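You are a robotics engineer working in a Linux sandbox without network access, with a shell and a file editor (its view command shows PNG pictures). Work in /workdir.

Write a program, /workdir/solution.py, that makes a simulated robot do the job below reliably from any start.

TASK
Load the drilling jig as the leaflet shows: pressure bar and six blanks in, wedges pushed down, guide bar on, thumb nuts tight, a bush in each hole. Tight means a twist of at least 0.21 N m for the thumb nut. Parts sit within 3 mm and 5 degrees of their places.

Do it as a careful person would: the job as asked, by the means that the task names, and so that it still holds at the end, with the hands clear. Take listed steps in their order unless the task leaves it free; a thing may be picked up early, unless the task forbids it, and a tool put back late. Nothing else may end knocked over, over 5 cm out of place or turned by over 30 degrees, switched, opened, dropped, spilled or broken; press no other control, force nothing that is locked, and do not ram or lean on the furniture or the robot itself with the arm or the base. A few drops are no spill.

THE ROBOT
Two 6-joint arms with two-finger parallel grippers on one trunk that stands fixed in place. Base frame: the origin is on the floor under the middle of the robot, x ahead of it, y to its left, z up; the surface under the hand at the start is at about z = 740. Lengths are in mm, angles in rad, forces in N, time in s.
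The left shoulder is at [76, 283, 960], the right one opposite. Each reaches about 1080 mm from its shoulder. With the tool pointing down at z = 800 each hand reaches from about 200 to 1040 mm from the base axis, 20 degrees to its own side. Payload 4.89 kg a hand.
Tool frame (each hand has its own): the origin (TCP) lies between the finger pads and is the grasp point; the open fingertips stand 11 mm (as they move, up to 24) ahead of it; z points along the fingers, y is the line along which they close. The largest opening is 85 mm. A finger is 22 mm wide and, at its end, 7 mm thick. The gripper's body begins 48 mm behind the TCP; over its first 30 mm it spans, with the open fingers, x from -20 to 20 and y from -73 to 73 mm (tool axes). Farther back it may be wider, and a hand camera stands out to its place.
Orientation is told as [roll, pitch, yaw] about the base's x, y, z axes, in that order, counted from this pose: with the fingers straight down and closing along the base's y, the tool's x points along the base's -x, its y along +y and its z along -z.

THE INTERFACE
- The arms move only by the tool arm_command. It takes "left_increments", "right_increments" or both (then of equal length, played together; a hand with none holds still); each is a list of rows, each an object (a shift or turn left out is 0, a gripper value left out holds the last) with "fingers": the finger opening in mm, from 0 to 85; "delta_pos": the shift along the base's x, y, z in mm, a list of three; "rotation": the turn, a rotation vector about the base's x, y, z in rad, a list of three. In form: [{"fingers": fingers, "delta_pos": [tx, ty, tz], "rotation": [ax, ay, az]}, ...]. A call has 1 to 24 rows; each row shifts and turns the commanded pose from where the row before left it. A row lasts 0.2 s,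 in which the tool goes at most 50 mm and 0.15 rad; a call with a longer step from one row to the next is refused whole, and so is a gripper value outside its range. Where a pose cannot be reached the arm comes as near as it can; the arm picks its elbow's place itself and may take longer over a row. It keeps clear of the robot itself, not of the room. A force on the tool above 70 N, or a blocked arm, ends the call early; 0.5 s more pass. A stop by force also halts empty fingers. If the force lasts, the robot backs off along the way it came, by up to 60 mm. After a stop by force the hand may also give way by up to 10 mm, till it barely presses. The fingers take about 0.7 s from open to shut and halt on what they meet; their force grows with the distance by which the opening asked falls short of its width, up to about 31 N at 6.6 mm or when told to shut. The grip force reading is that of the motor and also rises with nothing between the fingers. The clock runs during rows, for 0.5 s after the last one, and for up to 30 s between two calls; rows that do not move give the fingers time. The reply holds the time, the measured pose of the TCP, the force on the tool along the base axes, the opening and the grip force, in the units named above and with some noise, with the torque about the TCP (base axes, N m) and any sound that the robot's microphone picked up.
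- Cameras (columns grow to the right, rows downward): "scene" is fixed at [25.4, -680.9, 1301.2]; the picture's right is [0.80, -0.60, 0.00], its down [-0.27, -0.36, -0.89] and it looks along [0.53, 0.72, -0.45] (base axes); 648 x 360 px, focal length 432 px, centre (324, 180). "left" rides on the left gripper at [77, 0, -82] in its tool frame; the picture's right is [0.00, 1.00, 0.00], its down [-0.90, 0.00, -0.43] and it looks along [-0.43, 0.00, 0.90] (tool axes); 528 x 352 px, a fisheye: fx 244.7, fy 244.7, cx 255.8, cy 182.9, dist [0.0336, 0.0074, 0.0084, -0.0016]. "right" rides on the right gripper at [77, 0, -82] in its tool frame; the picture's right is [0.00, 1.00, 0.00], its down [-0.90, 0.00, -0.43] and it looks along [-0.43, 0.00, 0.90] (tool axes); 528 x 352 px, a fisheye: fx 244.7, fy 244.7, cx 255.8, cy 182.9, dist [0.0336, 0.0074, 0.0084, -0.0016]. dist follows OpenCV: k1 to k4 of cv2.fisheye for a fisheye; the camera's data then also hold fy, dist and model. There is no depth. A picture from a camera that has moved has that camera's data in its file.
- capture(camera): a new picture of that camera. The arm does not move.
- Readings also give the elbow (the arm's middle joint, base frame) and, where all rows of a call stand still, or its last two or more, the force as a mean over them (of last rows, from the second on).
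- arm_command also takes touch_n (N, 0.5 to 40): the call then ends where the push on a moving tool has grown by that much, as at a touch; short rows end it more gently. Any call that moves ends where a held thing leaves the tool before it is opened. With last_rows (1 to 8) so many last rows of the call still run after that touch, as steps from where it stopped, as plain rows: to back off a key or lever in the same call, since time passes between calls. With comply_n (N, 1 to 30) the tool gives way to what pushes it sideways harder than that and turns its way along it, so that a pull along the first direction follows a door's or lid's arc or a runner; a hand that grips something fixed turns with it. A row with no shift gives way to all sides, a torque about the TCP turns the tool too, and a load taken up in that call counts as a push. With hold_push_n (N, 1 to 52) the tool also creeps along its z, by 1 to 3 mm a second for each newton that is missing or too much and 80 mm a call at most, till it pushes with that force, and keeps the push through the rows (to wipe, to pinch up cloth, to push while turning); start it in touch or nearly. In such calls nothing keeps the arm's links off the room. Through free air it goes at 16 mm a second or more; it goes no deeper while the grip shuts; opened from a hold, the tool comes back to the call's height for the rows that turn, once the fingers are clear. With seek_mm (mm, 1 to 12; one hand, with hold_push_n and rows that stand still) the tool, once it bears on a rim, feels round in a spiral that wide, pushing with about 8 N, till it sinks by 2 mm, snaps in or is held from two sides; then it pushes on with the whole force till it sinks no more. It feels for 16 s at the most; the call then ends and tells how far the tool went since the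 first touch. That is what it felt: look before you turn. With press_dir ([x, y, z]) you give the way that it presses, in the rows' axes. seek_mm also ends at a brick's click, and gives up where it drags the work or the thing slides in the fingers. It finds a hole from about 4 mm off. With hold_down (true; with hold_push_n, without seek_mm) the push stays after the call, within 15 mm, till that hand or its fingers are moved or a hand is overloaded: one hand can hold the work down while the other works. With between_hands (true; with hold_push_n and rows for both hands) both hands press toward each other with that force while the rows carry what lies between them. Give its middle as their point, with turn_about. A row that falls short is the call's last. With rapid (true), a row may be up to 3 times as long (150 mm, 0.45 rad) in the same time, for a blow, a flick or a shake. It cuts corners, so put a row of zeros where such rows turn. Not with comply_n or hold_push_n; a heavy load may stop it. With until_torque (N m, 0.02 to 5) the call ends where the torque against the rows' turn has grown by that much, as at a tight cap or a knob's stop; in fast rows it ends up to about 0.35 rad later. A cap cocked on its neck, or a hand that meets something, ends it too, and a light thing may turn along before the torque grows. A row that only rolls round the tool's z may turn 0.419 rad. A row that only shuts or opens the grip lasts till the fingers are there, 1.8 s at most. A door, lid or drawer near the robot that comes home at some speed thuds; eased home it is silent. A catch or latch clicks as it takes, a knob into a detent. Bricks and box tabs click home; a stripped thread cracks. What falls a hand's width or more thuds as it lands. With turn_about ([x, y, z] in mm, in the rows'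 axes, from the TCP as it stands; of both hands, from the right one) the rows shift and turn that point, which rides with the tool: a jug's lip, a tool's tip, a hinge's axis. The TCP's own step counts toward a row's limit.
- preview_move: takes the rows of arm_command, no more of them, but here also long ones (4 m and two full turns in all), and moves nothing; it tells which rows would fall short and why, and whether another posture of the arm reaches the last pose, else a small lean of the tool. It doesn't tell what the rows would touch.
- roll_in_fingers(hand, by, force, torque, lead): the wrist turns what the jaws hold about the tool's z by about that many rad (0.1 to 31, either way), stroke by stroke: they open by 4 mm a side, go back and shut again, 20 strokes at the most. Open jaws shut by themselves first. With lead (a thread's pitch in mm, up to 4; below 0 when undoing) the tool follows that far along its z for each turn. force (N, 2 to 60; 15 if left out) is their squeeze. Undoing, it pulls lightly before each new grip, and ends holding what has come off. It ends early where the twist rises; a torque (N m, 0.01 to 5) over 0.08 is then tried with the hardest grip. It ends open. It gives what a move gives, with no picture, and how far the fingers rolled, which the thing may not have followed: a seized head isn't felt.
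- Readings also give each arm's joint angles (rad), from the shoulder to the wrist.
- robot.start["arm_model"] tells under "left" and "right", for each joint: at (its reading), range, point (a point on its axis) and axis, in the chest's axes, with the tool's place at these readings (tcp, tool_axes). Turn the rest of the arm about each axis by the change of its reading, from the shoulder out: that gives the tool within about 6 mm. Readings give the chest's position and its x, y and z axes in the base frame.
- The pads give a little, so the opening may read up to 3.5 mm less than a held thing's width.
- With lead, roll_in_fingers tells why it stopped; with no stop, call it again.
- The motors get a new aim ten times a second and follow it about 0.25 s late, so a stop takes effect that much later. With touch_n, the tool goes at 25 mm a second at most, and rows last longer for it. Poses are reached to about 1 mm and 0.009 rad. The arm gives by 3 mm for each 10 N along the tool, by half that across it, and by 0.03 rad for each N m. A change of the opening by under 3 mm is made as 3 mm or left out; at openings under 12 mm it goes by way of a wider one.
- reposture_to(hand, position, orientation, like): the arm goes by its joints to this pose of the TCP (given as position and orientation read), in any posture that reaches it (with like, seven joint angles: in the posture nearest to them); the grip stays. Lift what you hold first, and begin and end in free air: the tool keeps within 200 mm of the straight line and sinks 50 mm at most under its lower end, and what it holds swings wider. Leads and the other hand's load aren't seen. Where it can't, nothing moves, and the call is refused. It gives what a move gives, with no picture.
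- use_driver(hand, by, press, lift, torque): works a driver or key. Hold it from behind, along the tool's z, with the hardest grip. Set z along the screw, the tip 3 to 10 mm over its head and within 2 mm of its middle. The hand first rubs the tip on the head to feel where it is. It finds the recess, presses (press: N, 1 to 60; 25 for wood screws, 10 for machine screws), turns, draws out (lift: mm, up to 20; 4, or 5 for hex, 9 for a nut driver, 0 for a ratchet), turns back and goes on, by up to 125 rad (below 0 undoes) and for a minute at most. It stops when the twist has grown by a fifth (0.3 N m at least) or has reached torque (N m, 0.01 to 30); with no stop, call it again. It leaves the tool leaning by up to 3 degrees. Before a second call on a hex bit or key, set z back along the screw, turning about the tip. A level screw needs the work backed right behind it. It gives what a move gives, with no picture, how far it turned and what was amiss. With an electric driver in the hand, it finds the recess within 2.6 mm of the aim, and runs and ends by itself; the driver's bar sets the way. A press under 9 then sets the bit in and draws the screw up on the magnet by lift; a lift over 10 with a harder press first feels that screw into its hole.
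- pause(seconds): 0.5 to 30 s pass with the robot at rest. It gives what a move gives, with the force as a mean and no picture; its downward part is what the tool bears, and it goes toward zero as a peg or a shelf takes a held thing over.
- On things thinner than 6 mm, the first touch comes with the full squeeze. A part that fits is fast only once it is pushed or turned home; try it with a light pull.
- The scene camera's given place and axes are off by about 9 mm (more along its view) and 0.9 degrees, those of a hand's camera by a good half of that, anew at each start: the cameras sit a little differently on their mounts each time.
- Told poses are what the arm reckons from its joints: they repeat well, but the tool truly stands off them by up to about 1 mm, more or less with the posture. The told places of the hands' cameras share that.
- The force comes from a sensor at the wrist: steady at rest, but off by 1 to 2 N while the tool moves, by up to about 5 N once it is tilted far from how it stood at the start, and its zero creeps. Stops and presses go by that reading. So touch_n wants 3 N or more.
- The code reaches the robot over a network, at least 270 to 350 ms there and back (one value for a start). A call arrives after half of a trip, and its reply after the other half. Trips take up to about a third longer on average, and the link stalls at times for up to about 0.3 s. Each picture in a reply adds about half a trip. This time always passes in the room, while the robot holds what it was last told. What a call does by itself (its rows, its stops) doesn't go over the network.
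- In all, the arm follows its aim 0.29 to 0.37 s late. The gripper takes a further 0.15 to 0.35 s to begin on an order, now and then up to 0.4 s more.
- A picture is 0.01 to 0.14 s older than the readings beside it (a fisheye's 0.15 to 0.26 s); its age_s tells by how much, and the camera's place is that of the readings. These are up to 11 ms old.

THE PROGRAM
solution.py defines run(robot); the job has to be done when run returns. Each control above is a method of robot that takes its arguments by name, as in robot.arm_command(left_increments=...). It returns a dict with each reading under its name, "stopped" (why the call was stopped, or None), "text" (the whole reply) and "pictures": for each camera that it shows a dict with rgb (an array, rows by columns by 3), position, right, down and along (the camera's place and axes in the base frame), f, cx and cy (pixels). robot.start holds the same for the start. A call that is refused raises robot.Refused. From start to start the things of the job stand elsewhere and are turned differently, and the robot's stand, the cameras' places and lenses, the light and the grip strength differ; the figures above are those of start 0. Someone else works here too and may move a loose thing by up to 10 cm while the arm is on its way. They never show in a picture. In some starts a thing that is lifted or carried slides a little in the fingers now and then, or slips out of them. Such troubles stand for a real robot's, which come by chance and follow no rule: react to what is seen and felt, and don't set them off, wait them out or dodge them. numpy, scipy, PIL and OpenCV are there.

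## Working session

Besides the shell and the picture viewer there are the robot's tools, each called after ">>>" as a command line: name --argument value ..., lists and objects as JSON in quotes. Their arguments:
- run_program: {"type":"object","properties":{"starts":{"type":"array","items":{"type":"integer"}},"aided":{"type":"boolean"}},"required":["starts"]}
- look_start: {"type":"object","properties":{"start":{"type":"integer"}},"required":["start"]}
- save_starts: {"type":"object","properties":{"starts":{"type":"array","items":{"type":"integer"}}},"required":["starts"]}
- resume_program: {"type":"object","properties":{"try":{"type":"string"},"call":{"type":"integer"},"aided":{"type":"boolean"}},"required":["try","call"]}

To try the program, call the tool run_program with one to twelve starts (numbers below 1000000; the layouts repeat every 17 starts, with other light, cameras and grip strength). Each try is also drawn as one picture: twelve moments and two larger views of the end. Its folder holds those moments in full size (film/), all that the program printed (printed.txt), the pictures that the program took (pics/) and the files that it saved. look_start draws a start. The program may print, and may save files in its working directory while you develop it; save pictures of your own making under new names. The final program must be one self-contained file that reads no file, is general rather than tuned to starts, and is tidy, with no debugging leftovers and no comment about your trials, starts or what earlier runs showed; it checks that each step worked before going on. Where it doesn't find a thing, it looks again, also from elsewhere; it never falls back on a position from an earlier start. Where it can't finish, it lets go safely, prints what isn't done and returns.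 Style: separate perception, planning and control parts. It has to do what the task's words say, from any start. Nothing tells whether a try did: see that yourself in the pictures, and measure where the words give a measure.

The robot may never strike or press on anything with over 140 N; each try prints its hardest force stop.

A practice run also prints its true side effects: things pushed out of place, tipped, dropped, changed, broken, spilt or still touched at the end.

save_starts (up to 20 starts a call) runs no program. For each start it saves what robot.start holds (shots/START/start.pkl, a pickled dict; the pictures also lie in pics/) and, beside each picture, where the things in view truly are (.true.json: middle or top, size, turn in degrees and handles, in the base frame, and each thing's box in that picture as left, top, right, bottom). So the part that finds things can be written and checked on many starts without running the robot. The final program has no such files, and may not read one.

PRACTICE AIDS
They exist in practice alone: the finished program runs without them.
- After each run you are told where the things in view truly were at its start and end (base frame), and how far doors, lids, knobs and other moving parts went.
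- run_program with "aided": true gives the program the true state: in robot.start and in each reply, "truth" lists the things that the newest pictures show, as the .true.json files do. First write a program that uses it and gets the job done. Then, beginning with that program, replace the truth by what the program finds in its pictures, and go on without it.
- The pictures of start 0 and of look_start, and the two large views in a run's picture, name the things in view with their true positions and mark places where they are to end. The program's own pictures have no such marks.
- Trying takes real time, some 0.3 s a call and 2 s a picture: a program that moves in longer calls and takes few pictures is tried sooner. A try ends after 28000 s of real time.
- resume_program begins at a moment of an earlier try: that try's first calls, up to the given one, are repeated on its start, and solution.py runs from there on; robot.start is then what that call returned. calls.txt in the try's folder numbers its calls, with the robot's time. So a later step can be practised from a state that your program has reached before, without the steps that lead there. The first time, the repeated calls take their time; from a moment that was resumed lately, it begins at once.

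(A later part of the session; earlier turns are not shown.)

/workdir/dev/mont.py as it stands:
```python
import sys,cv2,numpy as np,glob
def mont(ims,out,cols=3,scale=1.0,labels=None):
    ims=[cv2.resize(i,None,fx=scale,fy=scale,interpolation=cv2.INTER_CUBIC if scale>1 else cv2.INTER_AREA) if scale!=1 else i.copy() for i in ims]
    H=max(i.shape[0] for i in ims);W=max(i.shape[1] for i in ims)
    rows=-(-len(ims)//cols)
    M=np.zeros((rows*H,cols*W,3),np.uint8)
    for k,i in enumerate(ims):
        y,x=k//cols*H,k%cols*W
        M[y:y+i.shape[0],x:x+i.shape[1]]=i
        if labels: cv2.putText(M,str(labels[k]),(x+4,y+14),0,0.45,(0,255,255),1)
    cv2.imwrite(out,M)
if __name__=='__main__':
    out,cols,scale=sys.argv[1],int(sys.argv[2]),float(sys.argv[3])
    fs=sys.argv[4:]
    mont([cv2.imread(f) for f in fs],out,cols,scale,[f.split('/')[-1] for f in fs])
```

```bash
cd /workdir; cat src/5_planning.py src/6_control.py
```

```text
# ======================================================================================
# Planning
# ======================================================================================

DOWN = np.diag([-1.0, 1.0, -1.0, 1.0])  # the tool, pointing down and closing along the base's y
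AMPLE = 25.0                            # room beyond this is not measured
STEP, SWING = 40.0, 0.14                # the longest shift and turn of a row


def pointing(position, yaw=0.0, lean=(0.0, 0.0)):
    """A pose of the tool: pointing down, yawed, and then leant about the base's x and y."""
    return shift(*position) @ turn(*lean) @ turn(z=yaw) @ DOWN


def slant(tool):
    return angle_between(tool[:3, 2], (0, 0, -1))


class Reach:
    """What one arm can reach, and where its wrist then lies."""

    def __init__(self, base):
        self.base, self.side = base, np.sign(base[1])

    def wrist(self, tool):
        """The wrist's frame: x along its link toward the elbow, y square to the arm's plane."""
        centre = carry(tool, (0, 0, -242))
        x, y = (centre - self.base)[:2]
        bearing = np.arctan2(y, x) + self.side * np.arcsin(min(134 / np.hypot(x, y), 1))
        across = np.array([-np.sin(bearing), np.cos(bearing), 0])
        link = unit(np.cross(across, tool[:3, 2]))
        return frame(np.c_[link, across, np.cross(link, across)], centre)

    def roll(self, tool):
        """The angle of the last joint."""
        x, y, _ = self.wrist(tool)[:3, 0] @ tool[:3, :3]
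        return np.arctan2(y, x)

    def can(self, tool):
        stretch = np.linalg.norm(carry(self.wrist(tool), (100, 134 * self.side, 0)) - self.base)
        return 135 < stretch < 805 and abs(self.roll(tool)) < 2.7

    def coordinates(self, tool):
        """Place, yaw and lean of a pose, with the yaw counted the way that the wrist turns."""
        lean = unit(np.cross((0, 0, -1), tool[:3, 2])) * slant(tool)
        level, across = turn(*-lean) @ tool @ DOWN, self.wrist(tool)[:3, 1]
        bearing = np.arctan2(-across[0], across[1])
        return np.r_[tool[:3, 3], bearing + wrap(np.arctan2(level[1, 0], level[0, 0]) - bearing), lean[:2]]

    def between(self, start, end, step=STEP):
        """Poses, a row apart, from after `start` up to `end`."""
        a, b = self.coordinates(start), self.coordinates(end)
        rows = max(np.linalg.norm(b[:3] - a[:3]) / step, (abs(b[3] - a[3]) + np.linalg.norm(b[4:] - a[4:])) / SWING)
        return [pointing(c[:3], c[3], c[4:]) for c in np.linspace(a, b, int(rows) + 2)[1:]]


def room(points, bodies):
    """How much room some points have to the bodies."""
    least = AMPLE
    for body in bodies:
        local = carry(inverse(body.pose), points)
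        local = local[(np.abs(local - body.shape.middle) < body.shape.size / 2 + least).all(1)]
        if len(local):
            least = min(least, body.shape.distance(local).min())
    return least


def hand_room(reach, tool, opening, bodies):
    """The room of the hand, with an allowance for the parts of it that are known less well."""
    tips = carry(tool, fingers(round(opening)).cloud)
    rest = np.vstack([carry(tool, PALM.cloud), carry(reach.wrist(tool), WRIST.cloud)])
    return min(room(tips, bodies), room(rest, bodies) - 5, rest[:, 2].min() - TABLE - 10)


def lowest(tool, opening):
    return carry(tool, fingers(round(opening)).corners)[:, 2].min()


def is_free(reach, tool, opening, bodies, load=None):
    """Whether the hand, and the points of a load in the tool's frame, are well clear of everything."""
    if lowest(tool, opening) < TABLE + 45 or hand_room(reach, tool, opening, bodies) < 12:
        return False
    points = None if load is None else carry(tool, load)
    return points is None or (points[:, 2].min() > TABLE + 40 and room(points, bodies) > 15)


def route(reach, start, goal, opening, bodies, load=None):
    """The corners of a way that goes straight up, across as low as is clear, and straight down."""
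    for height in max(start[2, 3], goal[2, 3]) + np.arange(0, 420, 20):
        up, over = (shift(z=height - pose[2, 3]) @ pose for pose in (start, goal))
        if all(is_free(reach, pose, opening, bodies, load) for pose in [up, *reach.between(up, over, 25)]):
            return [up, over, goal]
    raise Trouble("there is no clear way")


def looks_at(reach, mount, target, distance, attitudes, bodies):
    """Free poses, one for each yaw and lean that allows it, whose camera has the target in sight."""
    poses = []
    for yaw, *lean in attitudes:
        tool = pointing((0, 0, 0), yaw, lean)
        tool[:3, 3] = target - carry(tool, mount[:3, 3] + distance * np.array([-0.26, 0, 0.966]))
        if reach.can(tool) and is_free(reach, tool, 85, bodies):
            poses.append(tool)
    return poses


def in_sight(point, eye, bodies):
    return not any(body.shape.hides(*(carry(inverse(body.pose), p) for p in (point[None], eye)))[0] for body in bodies)


# A hold closes along `axis` of the part on a width; the fingertips pass the `anchor` by one of the
# `depths`; the tool comes from the part's top and is leant round the axis by one of the `leans` (degrees).
Hold = namedtuple("Hold", "axis width anchor depths leans cost")
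Grip = namedtuple("Grip", "tool width lean cost")

X, Y, Z = np.eye(3)
SLANTS, SIDEWAYS = (0, 15, -15, 30, -30, 38, -38, 45, -45, 52, -52), (90, -90, 77, -77)
ROUND = (135, -135, 180, 128, -128, 142, -142)
HOLDS = {
    BAR: [Hold(Y, 18, (x, 0, 40), (6, 2), (0,), abs(x + 12) / 40) for x in (-12, 0, 40, -40, 70, -70)]
         + [Hold(Z, 50, (x, 0, 25), (6,), (0, 180), 2) for x in (0, 40, -40)],
    BLANK: [Hold(Y, 23, (x, 0, 108), (6, 1, -2), SLANTS, abs(x) / 4) for x in (0, 3, -3)]
           + [Hold(X, 15, (0, y, 108), (5, 1), SLANTS, 0.8 + abs(y) / 4) for y in (0, 3, -3)]
           + [Hold(axis, width, (0, 0, z), (5,), (90, -90), 1) for axis, width in ((X, 15), (Y, 23)) for z in (60, 95)],
    WEDGE: [Hold(X, 25, (0, y, 69), (5, 1, -2), SLANTS, abs(y) / 4) for y in (0, 3, -3)]
           + [Hold(Y, 14.8, (0, 0, 69), (5, 1), SLANTS, 1.5), Hold(X, 25, (0, 0, 55), (4,), (87, -87), 1),
              Hold(Y, 13.5, (0, 0, 55), (5,), (90, -90), 1.5)],
    GUIDE: [Hold(Y, 30, (x, 0, 8), (5.5, 2), (0,), abs(x) / 25) for x in (0, 17, -17, 34, -34, 55, -55)],
    NUT: [Hold(Y, 29.7, (0, 0, 10), (5, 1, -2), SLANTS + SIDEWAYS + ROUND, 0)],
    BUSH: [Hold(X, 18, (0, 0, 20.5), (3.4, 1.5), SLANTS + SIDEWAYS + ROUND, 0),
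           Hold(X, 18, (0, 0, 17), (0, -1.5), SLANTS[1:], 0.1), Hold(Z, 26, (0, 0, 13), (3,), (0, 180), 2)],
}


@lru_cache(maxsize=None)
def grips(kind):
    """All the ways to grip a kind, the better ones first; `tool` is in the part's frame."""
    found = []
    for hold in HOLDS[kind]:
        for depth, lean in itertools.product(hold.depths, np.radians(hold.leans)):
            along = carry(turn(*hold.axis * lean), -Y if hold.axis is Z else -Z)
            axes = np.c_[np.cross(hold.axis, along), hold.axis, along]
            found.append(Grip(frame(axes, hold.anchor + along * (depth - fingertip(hold.width))), hold.width,
                              abs(lean), hold.cost + 0.15 * (hold.depths[0] - depth) + 0.5 * (lean != 0) + 0.3 * min(abs(lean), 1)))
    return sorted(found, key=lambda grip: grip.cost)


@lru_cache(maxsize=None)
def likenesses(kind):
    """The turns of a part in its own frame that change nothing."""
    spins = [turn(z=angle) for angle in np.arange(0, 2 * np.pi - 1e-6, kind.period or np.pi / 12)]
    if kind in (BAR, BLANK, GUIDE):
        spins += [nudge(spin, (0, 0, 0, np.pi, 0, 0), shift(*kind.shape.middle)) for spin in spins]
    return spins


# A stance is a pose of the part (one of its likenesses) for the grip, and an opening that has room there.
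Stance = namedtuple("Stance", "pose opening cost")
Move = namedtuple("Move", "grip pick place")


def best_stance(reach, mount, kind, pose, grip, bodies, gaps, least_room, yaw=None):
    """The best way to have the hand, opened by one of the gaps, round a part at this pose."""
    best = Stance(None, None, np.inf)
    for likeness in likenesses(kind):
        tool = pose @ likeness @ grip.tool
        if tool[2, 2] > -0.6 or abs(tool[2, 1]) > 0.24 or lowest(tool, grip.width) < TABLE + 1 or not reach.can(tool):
            continue
        cost = 0.5 * slant(tool) ** 2 + 0.05 * abs(reach.roll(tool))
        if yaw is not None:
            cost += 0.05 * abs(reach.coordinates(tool)[3] - yaw)
        if not in_sight(carry(tool, (0, 0, fingertip(grip.width) - 4)), carry(shift(z=50) @ tool, mount[:3, 3]), bodies):
            cost += 1.0
        for gap in gaps:
            if cost + 0.1 * (gaps[0] - gap) < best.cost:
                beside = hand_room(reach, shift(z=4) @ tool, grip.width + gap, bodies)
                total = cost + 0.1 * (gaps[0] - gap) + 3 / (1 + max(beside - least_room, 0)) ** 1.2
                if total < best.cost and hand_room(reach, tool, grip.width + gap, bodies) >= least_room:
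                    best = Stance(pose @ likeness, grip.width + gap, total)
    return best


def plan_move(reach, mount, part, goals, bodies, most_lean):
    """The best move of a part to one of the goals, or None."""
    best, least = None, np.inf
    for grip in grips(part.kind):
        if grip.cost >= least:
            break
        if grip.lean > most_lean:
            continue
        pick = best_stance(reach, mount, part.kind, part.pose, grip, bodies, (14, 10, 7), 1.5)
        if grip.cost + pick.cost < least:
            yaw = reach.coordinates(pick.pose @ grip.tool)[3]
            for goal in goals:
                place = best_stance(reach, mount, part.kind, goal, grip, bodies, (10, 7, 4.5), 0.2, yaw)
                if grip.cost + pick.cost + place.cost < least:
                    best, least = Move(grip, pick, place), grip.cost + pick.cost + place.cost
    return best


def free_spot(reach, kind, near, bodies):
    """An open place on the front of the bench, on this arm's side."""
    spots = level_grid(((400, 640), (-480, 0) if reach.side < 0 else (-100, 320)), 20, TABLE + 5).reshape(-1, 3)
    space = np.min([body.distance(spots) for body in bodies], axis=0)
    return spots[np.argmax(np.minimum(space, kind.shape.radius + 130) - 0.05 * np.linalg.norm(spots - near, axis=1))]


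def plan_setting_down(reach, mount, part, bodies):
    """A move to an open place, which stands the part up as far as one move can; or None."""
    x, y, _ = free_spot(reach, part.kind, part.middle, bodies)
    for rest in sorted(part.kind.rests, key=lambda rest: -rest[2, 2]):
        goals = [part.kind.resting(rest, x, y, yaw) for yaw in np.arange(8) * np.pi / 4]
        goals = [goal for goal in goals if room(carry(goal, part.shape.cloud), bodies) > 8]
        move = plan_move(reach, mount, part, goals[:1] if part.kind.period == 0 and rest is UPRIGHT else goals,
                         bodies, np.pi)
        if move:
            return move
    return None


def hover_over(reach, tool, opening, bodies):
    """The lowest pose over a grip at which the hand may arrive without feeling its way."""
    for height in range(45, 250, 10):
        if hand_room(reach, shift(z=height) @ tool, opening, bodies) >= 8:
            break
    return shift(z=height) @ tool


# ======================================================================================
# Control
# ======================================================================================

class Arm:
    """One arm with its hand and camera. `aim` is the pose that it was last told to take."""

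    def __init__(self, robot, name):
        self.robot, self.name = robot, name
        self.read(robot.start)
        self.aim, self.checks = self.pose, np.ones(6)
        self.reach = Reach(np.add(robot.start["arm_model"][name]["point"][0], robot.start["chest position"]))
        self.camera = Camera(robot.start["pictures"][name], self.pose)
        self.home = pointing((480, 400 * self.reach.side, TABLE + 340))
        self.part, self.held, self.width = None, None, None

    def read(self, reply):
        axes = Rotation.from_euler("xyz", reply[f"{self.name}_orientation"]).as_matrix()
        self.pose = frame(axes, reply[f"{self.name}_position"]) @ DOWN
        self.force = np.array(reply[f"{self.name}_ft_force"])
        self.opening = reply[f"{self.name}_grip_width"]
        return reply

    def forget_aim(self, axes=slice(None)):
        """After a stop or a move of the robot's own making, the aim is about where the tool is."""
        self.checks[axes] = 0
        self.aim = nudge(self.aim, self._lag() * (self.checks == 0), shift(*self.aim[:3, 3]))

    def _lag(self):
        return np.r_[self.pose[:3, 3] - self.aim[:3, 3], rotation_vector(self.pose[:3, :3] @ self.aim[:3, :3].T)]

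    def _check_aim(self):
        """At rest in free air the tool stands at its aim but for a small error, which is averaged out."""
        self.checks = np.minimum(self.checks + 1, 5)
        self.aim = nudge(self.aim, self._lag() / self.checks, shift(*self.aim[:3, 3]))

    def play(self, poses, opening=None, **options):
        """Takes the aim through the poses, a row for each. Tells why it stopped, if it did."""
        for first in range(0, len(poses), 24):
            rows, aim = [], self.aim
            for pose in poses[first:first + 24]:
                rows.append({"delta_pos": (pose[:3, 3] - aim[:3, 3]).tolist(),
                             "rotation": rotation_vector(pose[:3, :3] @ aim[:3, :3].T).tolist()})
                aim = pose
            if opening is not None:
                rows[0]["fingers"] = float(opening)
            stopped = self.read(self.robot.arm_command(**{f"{self.name}_increments": rows}, **options))["stopped"]
            self.aim = aim
            if stopped:
                return stopped
        return None

    def go(self, *corners, opening=None, step=STEP):
        """Moves through free air and comes to rest."""
        poses = []
        for start, end in zip((self.aim, *corners), corners):
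            if not np.allclose(start, end, atol=1e-4):
                poses += self.reach.between(start, end, step) + [end]
        stopped = self.play(poses + [corners[-1]] * 2, opening)
        if stopped or np.linalg.norm(self._lag()[:3]) > 12:
            self.forget_aim()
            raise Trouble(f"the {self.name} arm did not arrive: {stopped}")
        self._check_aim()
        self.check_hold()

    def rise(self, height, step=STEP):
        self.go(shift(z=height) @ self.aim, step=step)

    def lower(self, goal, touch=5, step=5):
        """Goes straight down to the goal, or till it touches. Tells whether it touched."""
        stopped = self.play(self.reach.between(self.aim, goal, step), touch_n=touch)
        if stopped:
            self.forget_aim(2)
        self.check_hold()
        return bool(stopped)

    def set_fingers(self, opening):
        self.play([self.aim], opening)

    def take(self, part, held, width):
        """Shuts the fingers on a part that lies at `held` in the tool's frame."""
        self.set_fingers(0)
        self.part, self.held, self.width = part, held, width
        self.check_hold()

    def check_hold(self):
        if self.part and not -4 < self.opening - self.width < 3:
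            raise Trouble(f"the {self.name} hand does not hold the {self.part.kind.name} as it should")

    def let_go(self, opening):
        part, self.part = self.part, None
        part.pose = self.pose @ self.held
        self.set_fingers(opening)
        return part

    def screw(self, torque, lead):
        """Turns on what lies between the fingers. Tells whether the twist rose to the torque."""
        reply = self.read(self.robot.roll_in_fingers(hand=self.name, by=31, force=15, lead=lead, torque=torque))
        self.forget_aim()
        return "twist" in (reply["stopped"] or "")

    def look(self):
        return View(self.robot.capture(camera=self.name)["pictures"][self.name], self.camera, self.opening)
```

```bash
cd /workdir; cat src/7_job.py dev/hooks.py dev/lib.py
```

```text
# ======================================================================================
# The job
# ======================================================================================

ATTEMPTS = 6
SEEN = 0.25                # the support from which a fit counts
TIGHT, THREAD = 0.37, 1.25  # the twist asked for on a thumb nut (N m), and its thread's pitch
WEDGING = 26               # the push on a wedge

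SURVEY = {"right": ((500, -400), (700, -400), (680, -150), (500, -150)),
          "left": ((500, 350), (680, 350), (680, 120), (500, 120))}
# Attitudes of the hand for looking at something: yaw, and lean about the base's x and y.
ALL_ROUND = ((1.57, 0, 0), (0, 0.4, 0), (0, 0, -0.45), (0, 0, 0), (0, -0.4, 0), (-1.57, 0, 0))
CLOSER = ((0, 0, 0), (1.57, 0, 0), (-1.57, 0, 0))
# Where a part is tried next, across and along the jig, when it does not go in.
DODGES = ((0, 0), (0, 0), (0, -1.2), (1.5, 0), (0, 1.2), (-1.5, 0), (3, 0), (-3, 0))


class Job:
    def __init__(self, robot):
        self.left, self.right = Arm(robot, "left"), Arm(robot, "right")
        self.arms = (self.right, self.left)
        self.jig = self.leaflet = self.rack = self.board = None
        self.loose, self.seated = [], {}
        self.wedged, self.tight = False, set()

    def bodies(self, *without):
        known = [self.jig, self.leaflet, self.rack, self.board, *self.loose, *self.seated.values()]
        return [body for body in known if body and body not in without]

    def missing(self, kind):
        """How many parts of a kind are neither in the jig nor known to lie somewhere."""
        return sum(seat.kind is kind for seat in SEATS) - sum(body.kind is kind for body in self.bodies())

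    def racked(self, part):
        return part.upright and self.rack.distance(carry(part.pose, [(0, 0, 5)]))[0] < 0

    # ---- getting about ----

    def travel(self, arm, goal, opening=None):
        """Takes a hand, with what it holds, over everything to the goal; the other one makes room."""
        for other in self.arms:
            if other is not arm and np.linalg.norm(other.aim[:3, 3] - other.home[:3, 3]) > 20:
                self._travel(other, other.home)
        self._travel(arm, goal, opening)

    def _travel(self, arm, goal, opening=None):
        load = carry(arm.held, arm.part.shape.cloud) if arm.part else None
        up, *rest = route(arm.reach, arm.aim, goal, max(arm.opening, opening or 0), self.bodies(), load)
        if opening is not None and up[2, 3] > arm.aim[2, 3] + 1:
            arm.go(up)
        arm.go(up, *rest, opening=opening)

    # ---- looking ----

    def look_from(self, arm, poses):
        views = []
        for pose in poses:
            self.travel(arm, pose, 85)
            views.append(arm.look())
        return views

    def survey(self, arm, yaw=0.0):
        return self.look_from(arm, [pointing((x, y, TABLE + 320), yaw) for x, y in SURVEY[arm.name]])

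    def look_at(self, arm, target, distance, attitudes):
        for distance in (distance, distance + 50, distance + 100):
            poses = looks_at(arm.reach, arm.camera.mount, target, distance, attitudes, self.bodies())
            if len(poses) > len(attitudes) / 2:
                break
        return self.look_from(arm, poses)

    def find_fixture(self, kind, views, count, least):
        """Finds a fixture in the views, or else in new ones from other sides."""
        doubt = (8, 8, 7, 0, 0, 0.03) if not all(view.camera.calibrated for view in views) else (4, 4, 0, 0, 0, 0.03)
        for yaw in (None, 1.2, -1.2):
            if yaw:
                views = [view for arm in self.arms for view in self.survey(arm, yaw)]
            body = find_fixture(kind, views, doubt, count, self.bodies())
            if body.score > least:
                return body
        raise Trouble(f"the {kind.name} is not to be found")

    def take_stock(self):
        """Finds everything on the bench, and the true places of the hands' cameras."""
        self._travel(self.left, self.left.home)
        right, left = (self.survey(arm) for arm in self.arms)
        self.jig = self.find_fixture(JIG, right, 4, 0.33)
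        self.leaflet = self.find_fixture(LEAFLET, right, 4, 0.4)
        views = right + left
        for arm, own in ((self.left, left), (self.right, right)):
            close = self.look_at(arm, carry(self.jig.pose, (0, -10, 60)), 280, ALL_ROUND)
            self.jig = calibrate(arm.camera, own, close, self.jig)
            if self.jig.score < 0.35:
                raise Trouble(f"the {arm.name} camera does not make out the jig")
            views += close
        self.leaflet = fit_body(self.leaflet, views, (8, 8, 0, 0, 0, 0.02), [self.jig])
        self.leaflet.pose[2, 3] = TABLE
        self.rack = self.find_fixture(RACK, views, 2, 0.35)
        self.loose = find_racked(self.rack, views, [self.jig])
        self.board = self.find_fixture(BOARD, views, 2, 0.45)
        for kind in (BAR, GUIDE, NUT, BUSH):
            self.loose += find_lying(kind, views, BENCH, self.missing(kind), self.bodies())

    def find_again(self, kind, views, area):
        """Forgets where the parts of a kind lay in an area, and finds them in the views."""
        (x0, x1), (y0, y1) = area
        self.loose = [part for part in self.loose if part.kind is not kind or self.racked(part)
                      or not (x0 < part.middle[0] < x1 and y0 < part.middle[1] < y1)]
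        self.loose += find_lying(kind, views, area, self.missing(kind), self.bodies())

    def search_near(self, arm, kind, place, span=140):
        views = self.look_at(arm, np.r_[place[:2], TABLE + 10], 200 + span * 0.7, CLOSER)
        self.find_again(kind, views, [(value - span, value + span) for value in place[:2]])

    def search_everywhere(self, kind):
        for yaw in (0.0, 1.4, -1.4):
            self.find_again(kind, [view for arm in self.arms for view in self.survey(arm, yaw)], BENCH)
            if any(part.kind is kind for part in self.loose):
                return
        raise Trouble(f"no {kind.name} is to be found")

    def refit_jig(self, view, *in_hand):
        """Finds the jig anew as this camera sees it from here; what sits in it goes along."""
        jig = fit_body(self.jig, [view], (1, 1, 0.5, 0, 0, 0.003), self.bodies(self.jig) + list(in_hand))
        if jig.score > SEEN:
            change = jig.pose @ inverse(self.jig.pose)
            for body in (self.jig, *self.seated.values()):
                body.pose = change @ body.pose

    def refit_part(self, part, view):
        """Finds a loose part anew, near where it was. Tells whether it is there."""
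        doubt = (1.5, 1.5, 0.5, 0.006, 0.006, 0.02) if self.racked(part) else flat_doubt(part.kind, part.pose, 2)
        seen = fit_body(part, [view], doubt, self.bodies(part))
        if seen.score > SEEN:
            part.pose, part.score = seen.pose, seen.score
        return seen.score > SEEN

    def sits(self, seat, view):
        """Whether the view shows the part at its seat; its pose is taken from the view."""
        part = self.seated[seat]
        doubt = (0.7, 1.5, 1.5, 0.015, 0.01, 0.25 if seat.kind is NUT else 0.01)
        seen = fit_body(part, [view], doubt, self.bodies(part), self.jig.pose[:3, :3])
        error = carry(inverse(seat.pose(self.jig)), seen.middle) - part.shape.middle
        if seen.score > SEEN and np.abs(error[:2]).max() < 4 and abs(error[2]) < seat.slack:
            part.pose = seen.pose
            return True
        return False

    # ---- handling a part ----

    def next_part(self, kind):
        if not any(part.kind is kind for part in self.loose):
            self.search_everywhere(kind)
        return max((part for part in self.loose if part.kind is kind), key=lambda part: part.score)

    def plan(self, part, seat):
        """The arm and the move that bring a part to its seat, or else nearer to that."""
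        arms = self.arms[::-1] if self.racked(part) or part.middle[1] > 170 else self.arms
        lean = 1.0 if part.kind in (BLANK, WEDGE) else 0.0
        for arm in arms:
            move = plan_move(arm.reach, arm.camera.mount, part, [seat.pose(self.jig)], self.bodies(part), lean)
            if move:
                return arm, move, True
            move = plan_setting_down(arm.reach, arm.camera.mount, part, self.bodies(part))
            if move:
                return arm, move, False
        raise Trouble(f"there is no room to grip the {part.kind.name}")

    def pick(self, arm, part, move):
        """Looks at a part from close by and takes it up. Tells whether it was still there."""
        grip, opening, planned = move.grip, move.pick.opening, part.pose
        self.travel(arm, hover_over(arm.reach, move.pick.pose @ grip.tool, opening, self.bodies()), opening)
        if not self.refit_part(part, arm.look()):
            return False
        pose = part.pose @ inverse(planned) @ move.pick.pose
        tool = pose @ grip.tool
        if hand_room(arm.reach, tool, opening, self.bodies(part)) < 0.5:
            raise Trouble(f"the {part.kind.name} lies nearer to something than it seemed")
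        arm.go(shift(z=arm.aim[2, 3] - tool[2, 3] - 8) @ tool)
        if arm.lower(tool, touch=4) and arm.pose[2, 3] > tool[2, 3] + 3:
            raise Trouble(f"the fingers met something over the {part.kind.name}")
        x, _, z = (inverse(arm.pose) @ tool)[:3, 3]
        self.loose.remove(part)
        arm.take(part, shift(x, 0, z) @ inverse(grip.tool), grip.width)
        arm.rise(35, step=9)
        return True

    def sight_load(self, arm):
        """Sees how the part lies between the pads. Gives the view."""
        view = arm.look()
        held, support = fit_held(arm.part, arm.held, view, self.bodies())
        if support > SEEN:
            arm.held = held
        arm.part.pose = view.tool @ arm.held
        return view

    def set_down(self, arm, goal, opening):
        """Stands or lays what the hand holds on the bench."""
        self.travel(arm, shift(z=45) @ goal @ inverse(arm.held))
        self.sight_load(arm)
        tool = goal @ inverse(arm.held)
        arm.go(shift(z=10) @ tool, step=12)
        arm.lower(shift(z=-4) @ tool, touch=3, step=1.2)
        self.loose.append(arm.let_go(opening))
        self.loose[-1].pose, self.loose[-1].score = goal, 1.0
        arm.rise(50, step=10)

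    def height_over(self, arm, seat):
        """How far the held part's middle is over where it would be in its seat."""
        return carry(arm.pose @ arm.held, arm.part.shape.middle)[2] - carry(seat.pose(self.jig), arm.part.shape.middle)[2]

    def turn_bush_home(self, arm, seat, tool):
        """A bush that jams in its hole is eased, turned a little and pushed again."""
        tried, jam = [0], arm.pose[2, 3] - tool[2, 3]
        for angle in (30, -30, 60, -60, 15, -15, 45, -45, 75, -75):
            turned = nudge(tool, (0, 0, 0, 0, 0, np.radians(angle)), shift(*(tool @ arm.held)[:3, 3]))
            if (angle % 90 in tried or not arm.reach.can(turned)
                    or hand_room(arm.reach, shift(z=1) @ turned, arm.width + 5, self.bodies()) < 1):
                continue
            tried.append(angle % 90)
            eased = shift(z=tool[2, 3] + max(jam + 3, SHANK - 2.5) - arm.aim[2, 3]) @ arm.aim
            arm.play(arm.reach.between(arm.aim, eased, 3) + arm.reach.between(eased, shift(z=eased[2, 3] - tool[2, 3]) @ turned))
            arm.lower(shift(z=-3) @ turned, touch=5, step=2)
            if self.height_over(arm, seat) < seat.slack:
                return

    def insert(self, arm, seat, likeness):
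        """Brings the held part over its seat, sights both, and feels its way in."""
        def tool_at(dodge=(0, 0)):
            return seat.pose(self.jig) @ shift(*dodge) @ likeness @ inverse(arm.held)

        self.travel(arm, shift(z=seat.entry) @ tool_at())
        for dodge in DODGES:
            self.refit_jig(self.sight_load(arm), arm.part)
            tool = tool_at(dodge)
            arm.go(shift(z=seat.entry - 7) @ tool)
            arm.lower(shift(z=-3) @ tool, touch=5, step=3)
            if seat.kind is BUSH and seat.slack < self.height_over(arm, seat) < SHANK - 2:
                self.turn_bush_home(arm, seat, tool)
            if self.height_over(arm, seat) < seat.slack:
                return
            arm.rise(seat.entry - self.height_over(arm, seat), step=8)
        raise Trouble(f"the {seat.kind.name} does not go in")

    def tighten(self, arm, seat):
        """Runs the nut between the fingers down its stud till it is tight."""
        for _ in range(6):
            if arm.screw(TIGHT, THREAD):
                self.tight.add(seat)
                return
        raise Trouble("a thumb nut does not get tight")

    def fill(self, seat):
        """One try at putting a part into a seat. Tells whether it is in."""
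        part = self.next_part(seat.kind)
        if not part.upright and part.score < 1:
            self.search_near(self.arms[int(part.middle[1] > 170)], part.kind, part.middle, 30)
            part = self.next_part(seat.kind)
        arm, move, to_seat = self.plan(part, seat)
        if not self.pick(arm, part, move):
            self.loose.remove(part)
            self.search_near(arm, part.kind, part.middle)
            return False
        if not to_seat:
            self.set_down(arm, move.place.pose, move.place.opening)
            return False
        self.insert(arm, seat, inverse(seat.pose(self.jig)) @ move.place.pose)
        opening = move.place.opening
        if hand_room(arm.reach, shift(z=2) @ arm.pose, opening, self.bodies()) < 1:
            opening = arm.width + 4.5
        if seat.kind is NUT:
            arm.part = None
            self.tighten(arm, seat)
            part.pose = shift(z=seat.pose(self.jig)[2, 3] - (arm.pose @ arm.held)[2, 3]) @ arm.pose @ arm.held
        else:
            arm.let_go(opening)
        self.seated[seat] = part
        arm.rise(50, step=12)
        view = arm.look()
        self.refit_jig(view)
        if not self.sits(seat, view):
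            del self.seated[seat]
            raise Trouble(f"the {seat.kind.name} does not sit where it should")
        return True

    def recover(self):
        """Gets the hands empty and clear after a step that did not work."""
        for arm in self.arms:
            if arm.part and abs(arm.opening - arm.width) > 4:
                part = arm.let_go(min(max(arm.opening, arm.width) + 8, 85))
                arm.rise(40, step=12)
                self.search_near(arm, part.kind, part.middle)
            elif arm.part:
                x, y, _ = free_spot(arm.reach, arm.part.kind, arm.pose[:3, 3], self.bodies())
                pose = arm.pose @ arm.held
                self.set_down(arm, arm.part.kind.resting(frame(pose[:3, :3]), x, y), arm.width + 10)

    def load(self, seat):
        for _ in range(ATTEMPTS):
            try:
                if self.fill(seat):
                    return
            except Trouble as trouble:
                print(f"trying again: {trouble}")
                self.recover()
        raise Trouble(f"the {seat.kind.name} could not be put in")

    def push_down(self, arm, seat, force):
        """Pushes on the top of a seated part with the shut fingertips."""
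        part = self.seated[seat]
        top = carry(part.pose, (0, 0, part.shape.size[2]))
        tools = [self.jig.pose @ turn(z=quarter * np.pi / 2) @ DOWN for quarter in range(4)]
        tools = [frame(tool[:3, :3], top + (0, 0, fingertip(0))) for tool in tools]
        tool = max(filter(arm.reach.can, tools),
                   key=lambda tool: hand_room(arm.reach, tool, 0, self.bodies(part)) - abs(arm.reach.roll(tool)))
        self.travel(arm, shift(z=12) @ tool, 0)
        if not arm.lower(shift(z=-30) @ tool, touch=force, step=1.5):
            raise Trouble(f"the {part.kind.name} does not bear a push")
        arm.rise(50, step=12)

    def push_wedges(self):
        for seat in WEDGE_SEATS * 2:
            self.push_down(self.left, seat, WEDGING)
            view = self.left.look()
            self.refit_jig(view)
            self.sits(seat, view)
        self.wedged = True

    def work(self):
        self.take_stock()
        for seat in SEATS:
            self.load(seat)
            if seat is WEDGE_SEATS[-1]:
                self.push_wedges()

    def withdraw(self):
        for arm in self.arms:
            self._travel(arm, arm.home)


def run(robot):
    job = Job(robot)
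    try:
        job.work()
    except (Trouble, robot.Refused) as trouble:
        print(f"giving up: {trouble}")
    job.withdraw()


# ---------------- development hooks ----------------
import pickle as _pickle, time as _time, traceback as _traceback
np.set_printoptions(precision=1, suppress=True, linewidth=220)
_D = dict(n=0, pic=0, truth={}, t=0, log=[], job=None)
_NAMES = {'pressure bar': 'pressure bar', 'blank': 'slat blank', 'wedge': 'clamping wedge', 'guide bar': 'guide bar', 'bush': 'drill bush'}
def _p(*a): print(f"[{_D['n']} {_D['t']:.0f}s]", *a)
class _Robot:
    def __init__(s, r): s._r = r; s.start = r.start; s.Refused = r.Refused
    def __getattr__(s, name):
        f = getattr(s._r, name)
        def call(**kw):
            r = f(**kw); _D['n'] += 1; _D['t'] = r.get('time', _D['t'])
            if 'truth' in r: _D['truth'] = r['truth']
            extra = [l for l in r['text'].split('\n') if not l.startswith(('left', 'right', 'time', 'chest', 'stopped', 'truth'))] if name != 'capture' else []
            if (r.get('stopped') and 'touch_n' not in kw) or extra: _p('   !', name, r.get('stopped'), extra)
            elif r.get('stopped') and 'grown' not in r['stopped'] and 'touch' not in r['stopped']: _p('   !', r['stopped'])
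            return r
        return call
def _tr(body):
    T = [t for t in (_D['truth'] or []) if t['name'] == _NAMES.get(body.kind.name)]
    if not T: return ''
    t = min(T, key=lambda t: np.linalg.norm(body.middle - t['centre']))
    return f"err{body.middle - t['centre']} tilt{t['tilt']}"
def _yaw(p): return round(float(np.degrees(np.arctan2(p[1, 0], p[0, 0]))), 1)
def _hook(owner, name, after):
    f = owner[name] if isinstance(owner, dict) else getattr(owner, name)
    def g(*a, **k):
        r = f(*a, **k); after(r, *a, **k); return r
    if isinstance(owner, dict): owner[name] = g
    else: setattr(owner, name, g)
def _look(v, arm):
    v.n = _D['n']; j = _D['job']
    _D['log'].append(dict(n=v.n, hand=arm.name, opening=arm.opening, told=v.told, mount=arm.camera.mount, error=arm.camera.error, tint=arm.camera.bench_tint, truth=_D['truth'], fits=[],
                          bodies=[(b.kind.name, b.pose.copy(), b.score) for b in j.bodies()], held=arm.part and (arm.part.kind.name, arm.held.copy())))
    v.entry = _D['log'][-1]
_hook(Arm, 'look', _look)
def _fit(r, body, views, doubt, *a):
    if len(views) == 1:
        views[0].entry['fits'].append((body.kind.name, body.pose.copy(), r.pose, r.score))
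        d = inverse(body.pose) @ r.pose
        if body.kind is not JIG: _p(f'   fit {body.kind.name} {r.score:.2f} d{r.middle - body.middle} r{np.degrees(rotation_vector(d[:3, :3]))} {_tr(r)}')
        else: _p(f'   jig {r.score:.2f} {r.pose[:3, 3]} {_yaw(r.pose)}')
_hook(globals(), 'fit_body', _fit)
def _held(r, part, held, view, others):
    view.entry['fits'].append((part.kind.name, view.tool @ held, view.tool @ r[0], r[1]))
    pads = shift(z=fingertip(view.opening) - 8); d = inverse(pads) @ r[0] @ inverse(held) @ pads
    _p(f'   held {part.kind.name} {r[1]:.2f} w{view.opening} d{d[:3, 3]} r{np.degrees(rotation_vector(d[:3, :3]))} {_tr(Body(part.kind, view.tool @ r[0]))}')
_hook(globals(), 'fit_held', _held)
_hook(globals(), 'calibrate', lambda r, cam, far, close, jig: _p(f'calibrated {len(close)} {r.score:.2f} {r.pose[:3, 3]} {_yaw(r.pose)} mount {cam.error[:3, 3]} {1000 * rotation_vector(cam.error[:3, :3])}'))
_hook(globals(), 'find_lying', lambda r, kind, *a: _p('found', kind.name, [f'{b.score:.2f} {b.middle[:2]} z{b.pose[2, 2]:.1f}' for b in r]))
_hook(globals(), 'find_racked', lambda r, *a: _p('racked', [f'{b.kind.name[0]}{b.score:.2f}' for b in r]))
_hook(globals(), 'find_fixture', lambda r, *a: _p('fixture', r.kind.name, f'{r.score:.2f} {r.pose[:3, 3]} {_yaw(r.pose)}'))
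def _plan(r, job, part, seat):
    arm, m, direct = r; a, b = m.pick.pose @ m.grip.tool, m.place.pose @ m.grip.tool
    _p(f"PLAN {part.kind.name} {seat.x} {arm.name} {'seat' if direct else 'DOWN'} from {part.middle} cost {m.grip.cost:.1f} {m.pick.cost:.1f} {m.place.cost:.1f} yaw {np.degrees(arm.reach.coordinates(a)[3]):.0f}>{np.degrees(arm.reach.coordinates(b)[3]):.0f} slant {np.degrees(slant(a)):.0f}>{np.degrees(slant(b)):.0f} open {m.pick.opening} {m.place.opening}")
_hook(Job, 'plan', _plan)
_hook(Arm, 'lower', lambda r, arm, goal, **k: _p(f'   lower touched={r} rest{arm.pose[:3, 3] - goal[:3, 3]} rot{np.degrees(rotation_vector(arm.pose[:3, :3] @ goal[:3, :3].T))} F{arm.force} w{arm.opening}'))
_hook(Arm, 'screw', lambda r, arm, *a: _p(f'   screw {r} z{arm.pose[2, 3]} F{arm.force} w{arm.opening}'))
_hook(Job, '__init__', lambda r, job, robot: _D.update(job=job))
_run = run
def run(robot):
    t = _time.process_time()
    try: _run(_Robot(robot))
    except Exception: print('CRASH', _traceback.format_exc())
    _p('end; cpu', round(_time.process_time() - t), 'seated', len(_D['job'].seated))
    _pickle.dump(_D['log'], open('log.pkl', 'wb'))
"""Load the program's sections into this namespace, for offline tests."""
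import glob,os,pickle,sys,time
sys.path.insert(0,'/workdir/dev')
for _f in sorted(glob.glob('/workdir/src/[0-9]_*.py')): exec(compile(open(_f).read(),_f,'exec'))
from mont import mont
np.set_printoptions(precision=2,suppress=True,linewidth=200)
def survey_log(layout):
    return pickle.load(open(glob.glob(f'/workdir/runs/01[89]_start{layout+17}/log.pkl')[0],'rb'))
def tool_of(r,h): return frame(Rotation.from_euler('xyz',r[h+'_orientation']).as_matrix()@np.diag([-1.,1,-1]),r[h+'_position'])
def survey_views(k):
    L=survey_log(k); S=L[0]['state']
    cams={h:Camera(L[0]['reply']['pictures'][h],tool_of(S,h)) for h in('left','right')}
    V={h:[View(e['reply']['pictures'][h],cams[h],85) for e in L[1:] if h in e['reply']['pictures']] for h in cams}
    return L,cams,V
def yaw_of(p): return np.degrees(np.arctan2(p[1,0],p[0,0]))
def overlay(view,bodies,K=2,crop=None,others=None):
    im=cv2.resize(view.rgb[...,::-1],None,fx=K,fy=K,interpolation=cv2.INTER_CUBIC)
    for b in bodies:
        rel=inverse(view.pose)@b.pose
        p,_,_=view.outline(b.shape,rel,[o for o in (bodies if others is None else others) if o is not b])
        for q in np.rint((view.pixels(carry(rel,p))+.5)*K-.5).astype(int): im[q[1],q[0]]=(255,0,255)
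    if crop is not None:
        c=np.rint(view.project(np.array([crop[0]]))[0]).astype(int); r=crop[1]
        im=cv2.copyMakeBorder(im,*[r*K]*4,cv2.BORDER_CONSTANT); c=np.clip(c,0,[527,351]); im=im[c[1]*K:(c[1]+2*r)*K,c[0]*K:(c[0]+2*r)*K]
    return im
def survey_cal(k):
    L,cams,V=survey_views(k); C=pickle.load(open(f'/workdir/dev/cal/{k}.pkl','rb'))
    for h in cams:
        cams[h].error=C[h][1]; cams[h].calibrated=True
        for v in V[h]: v.mask_hand(); v.tints
    T={}
    for e in L:
        for t in e['reply'].get('truth',[]): T[t['name'],tuple(t['centre'])]=t
    return V['right']+V['left'],Body(JIG,C['right'][0]),list(T.values())
KINDS={k.name:k for k in(JIG,LEAFLET,RACK,BOARD,BAR,BLANK,WEDGE,GUIDE,NUT,BUSH)}
def bodies_of(k): return [Body(KINDS[n],p,s) for n,p,s in pickle.load(open(f'/workdir/dev/cal/b{k}.pkl','rb'))]
```

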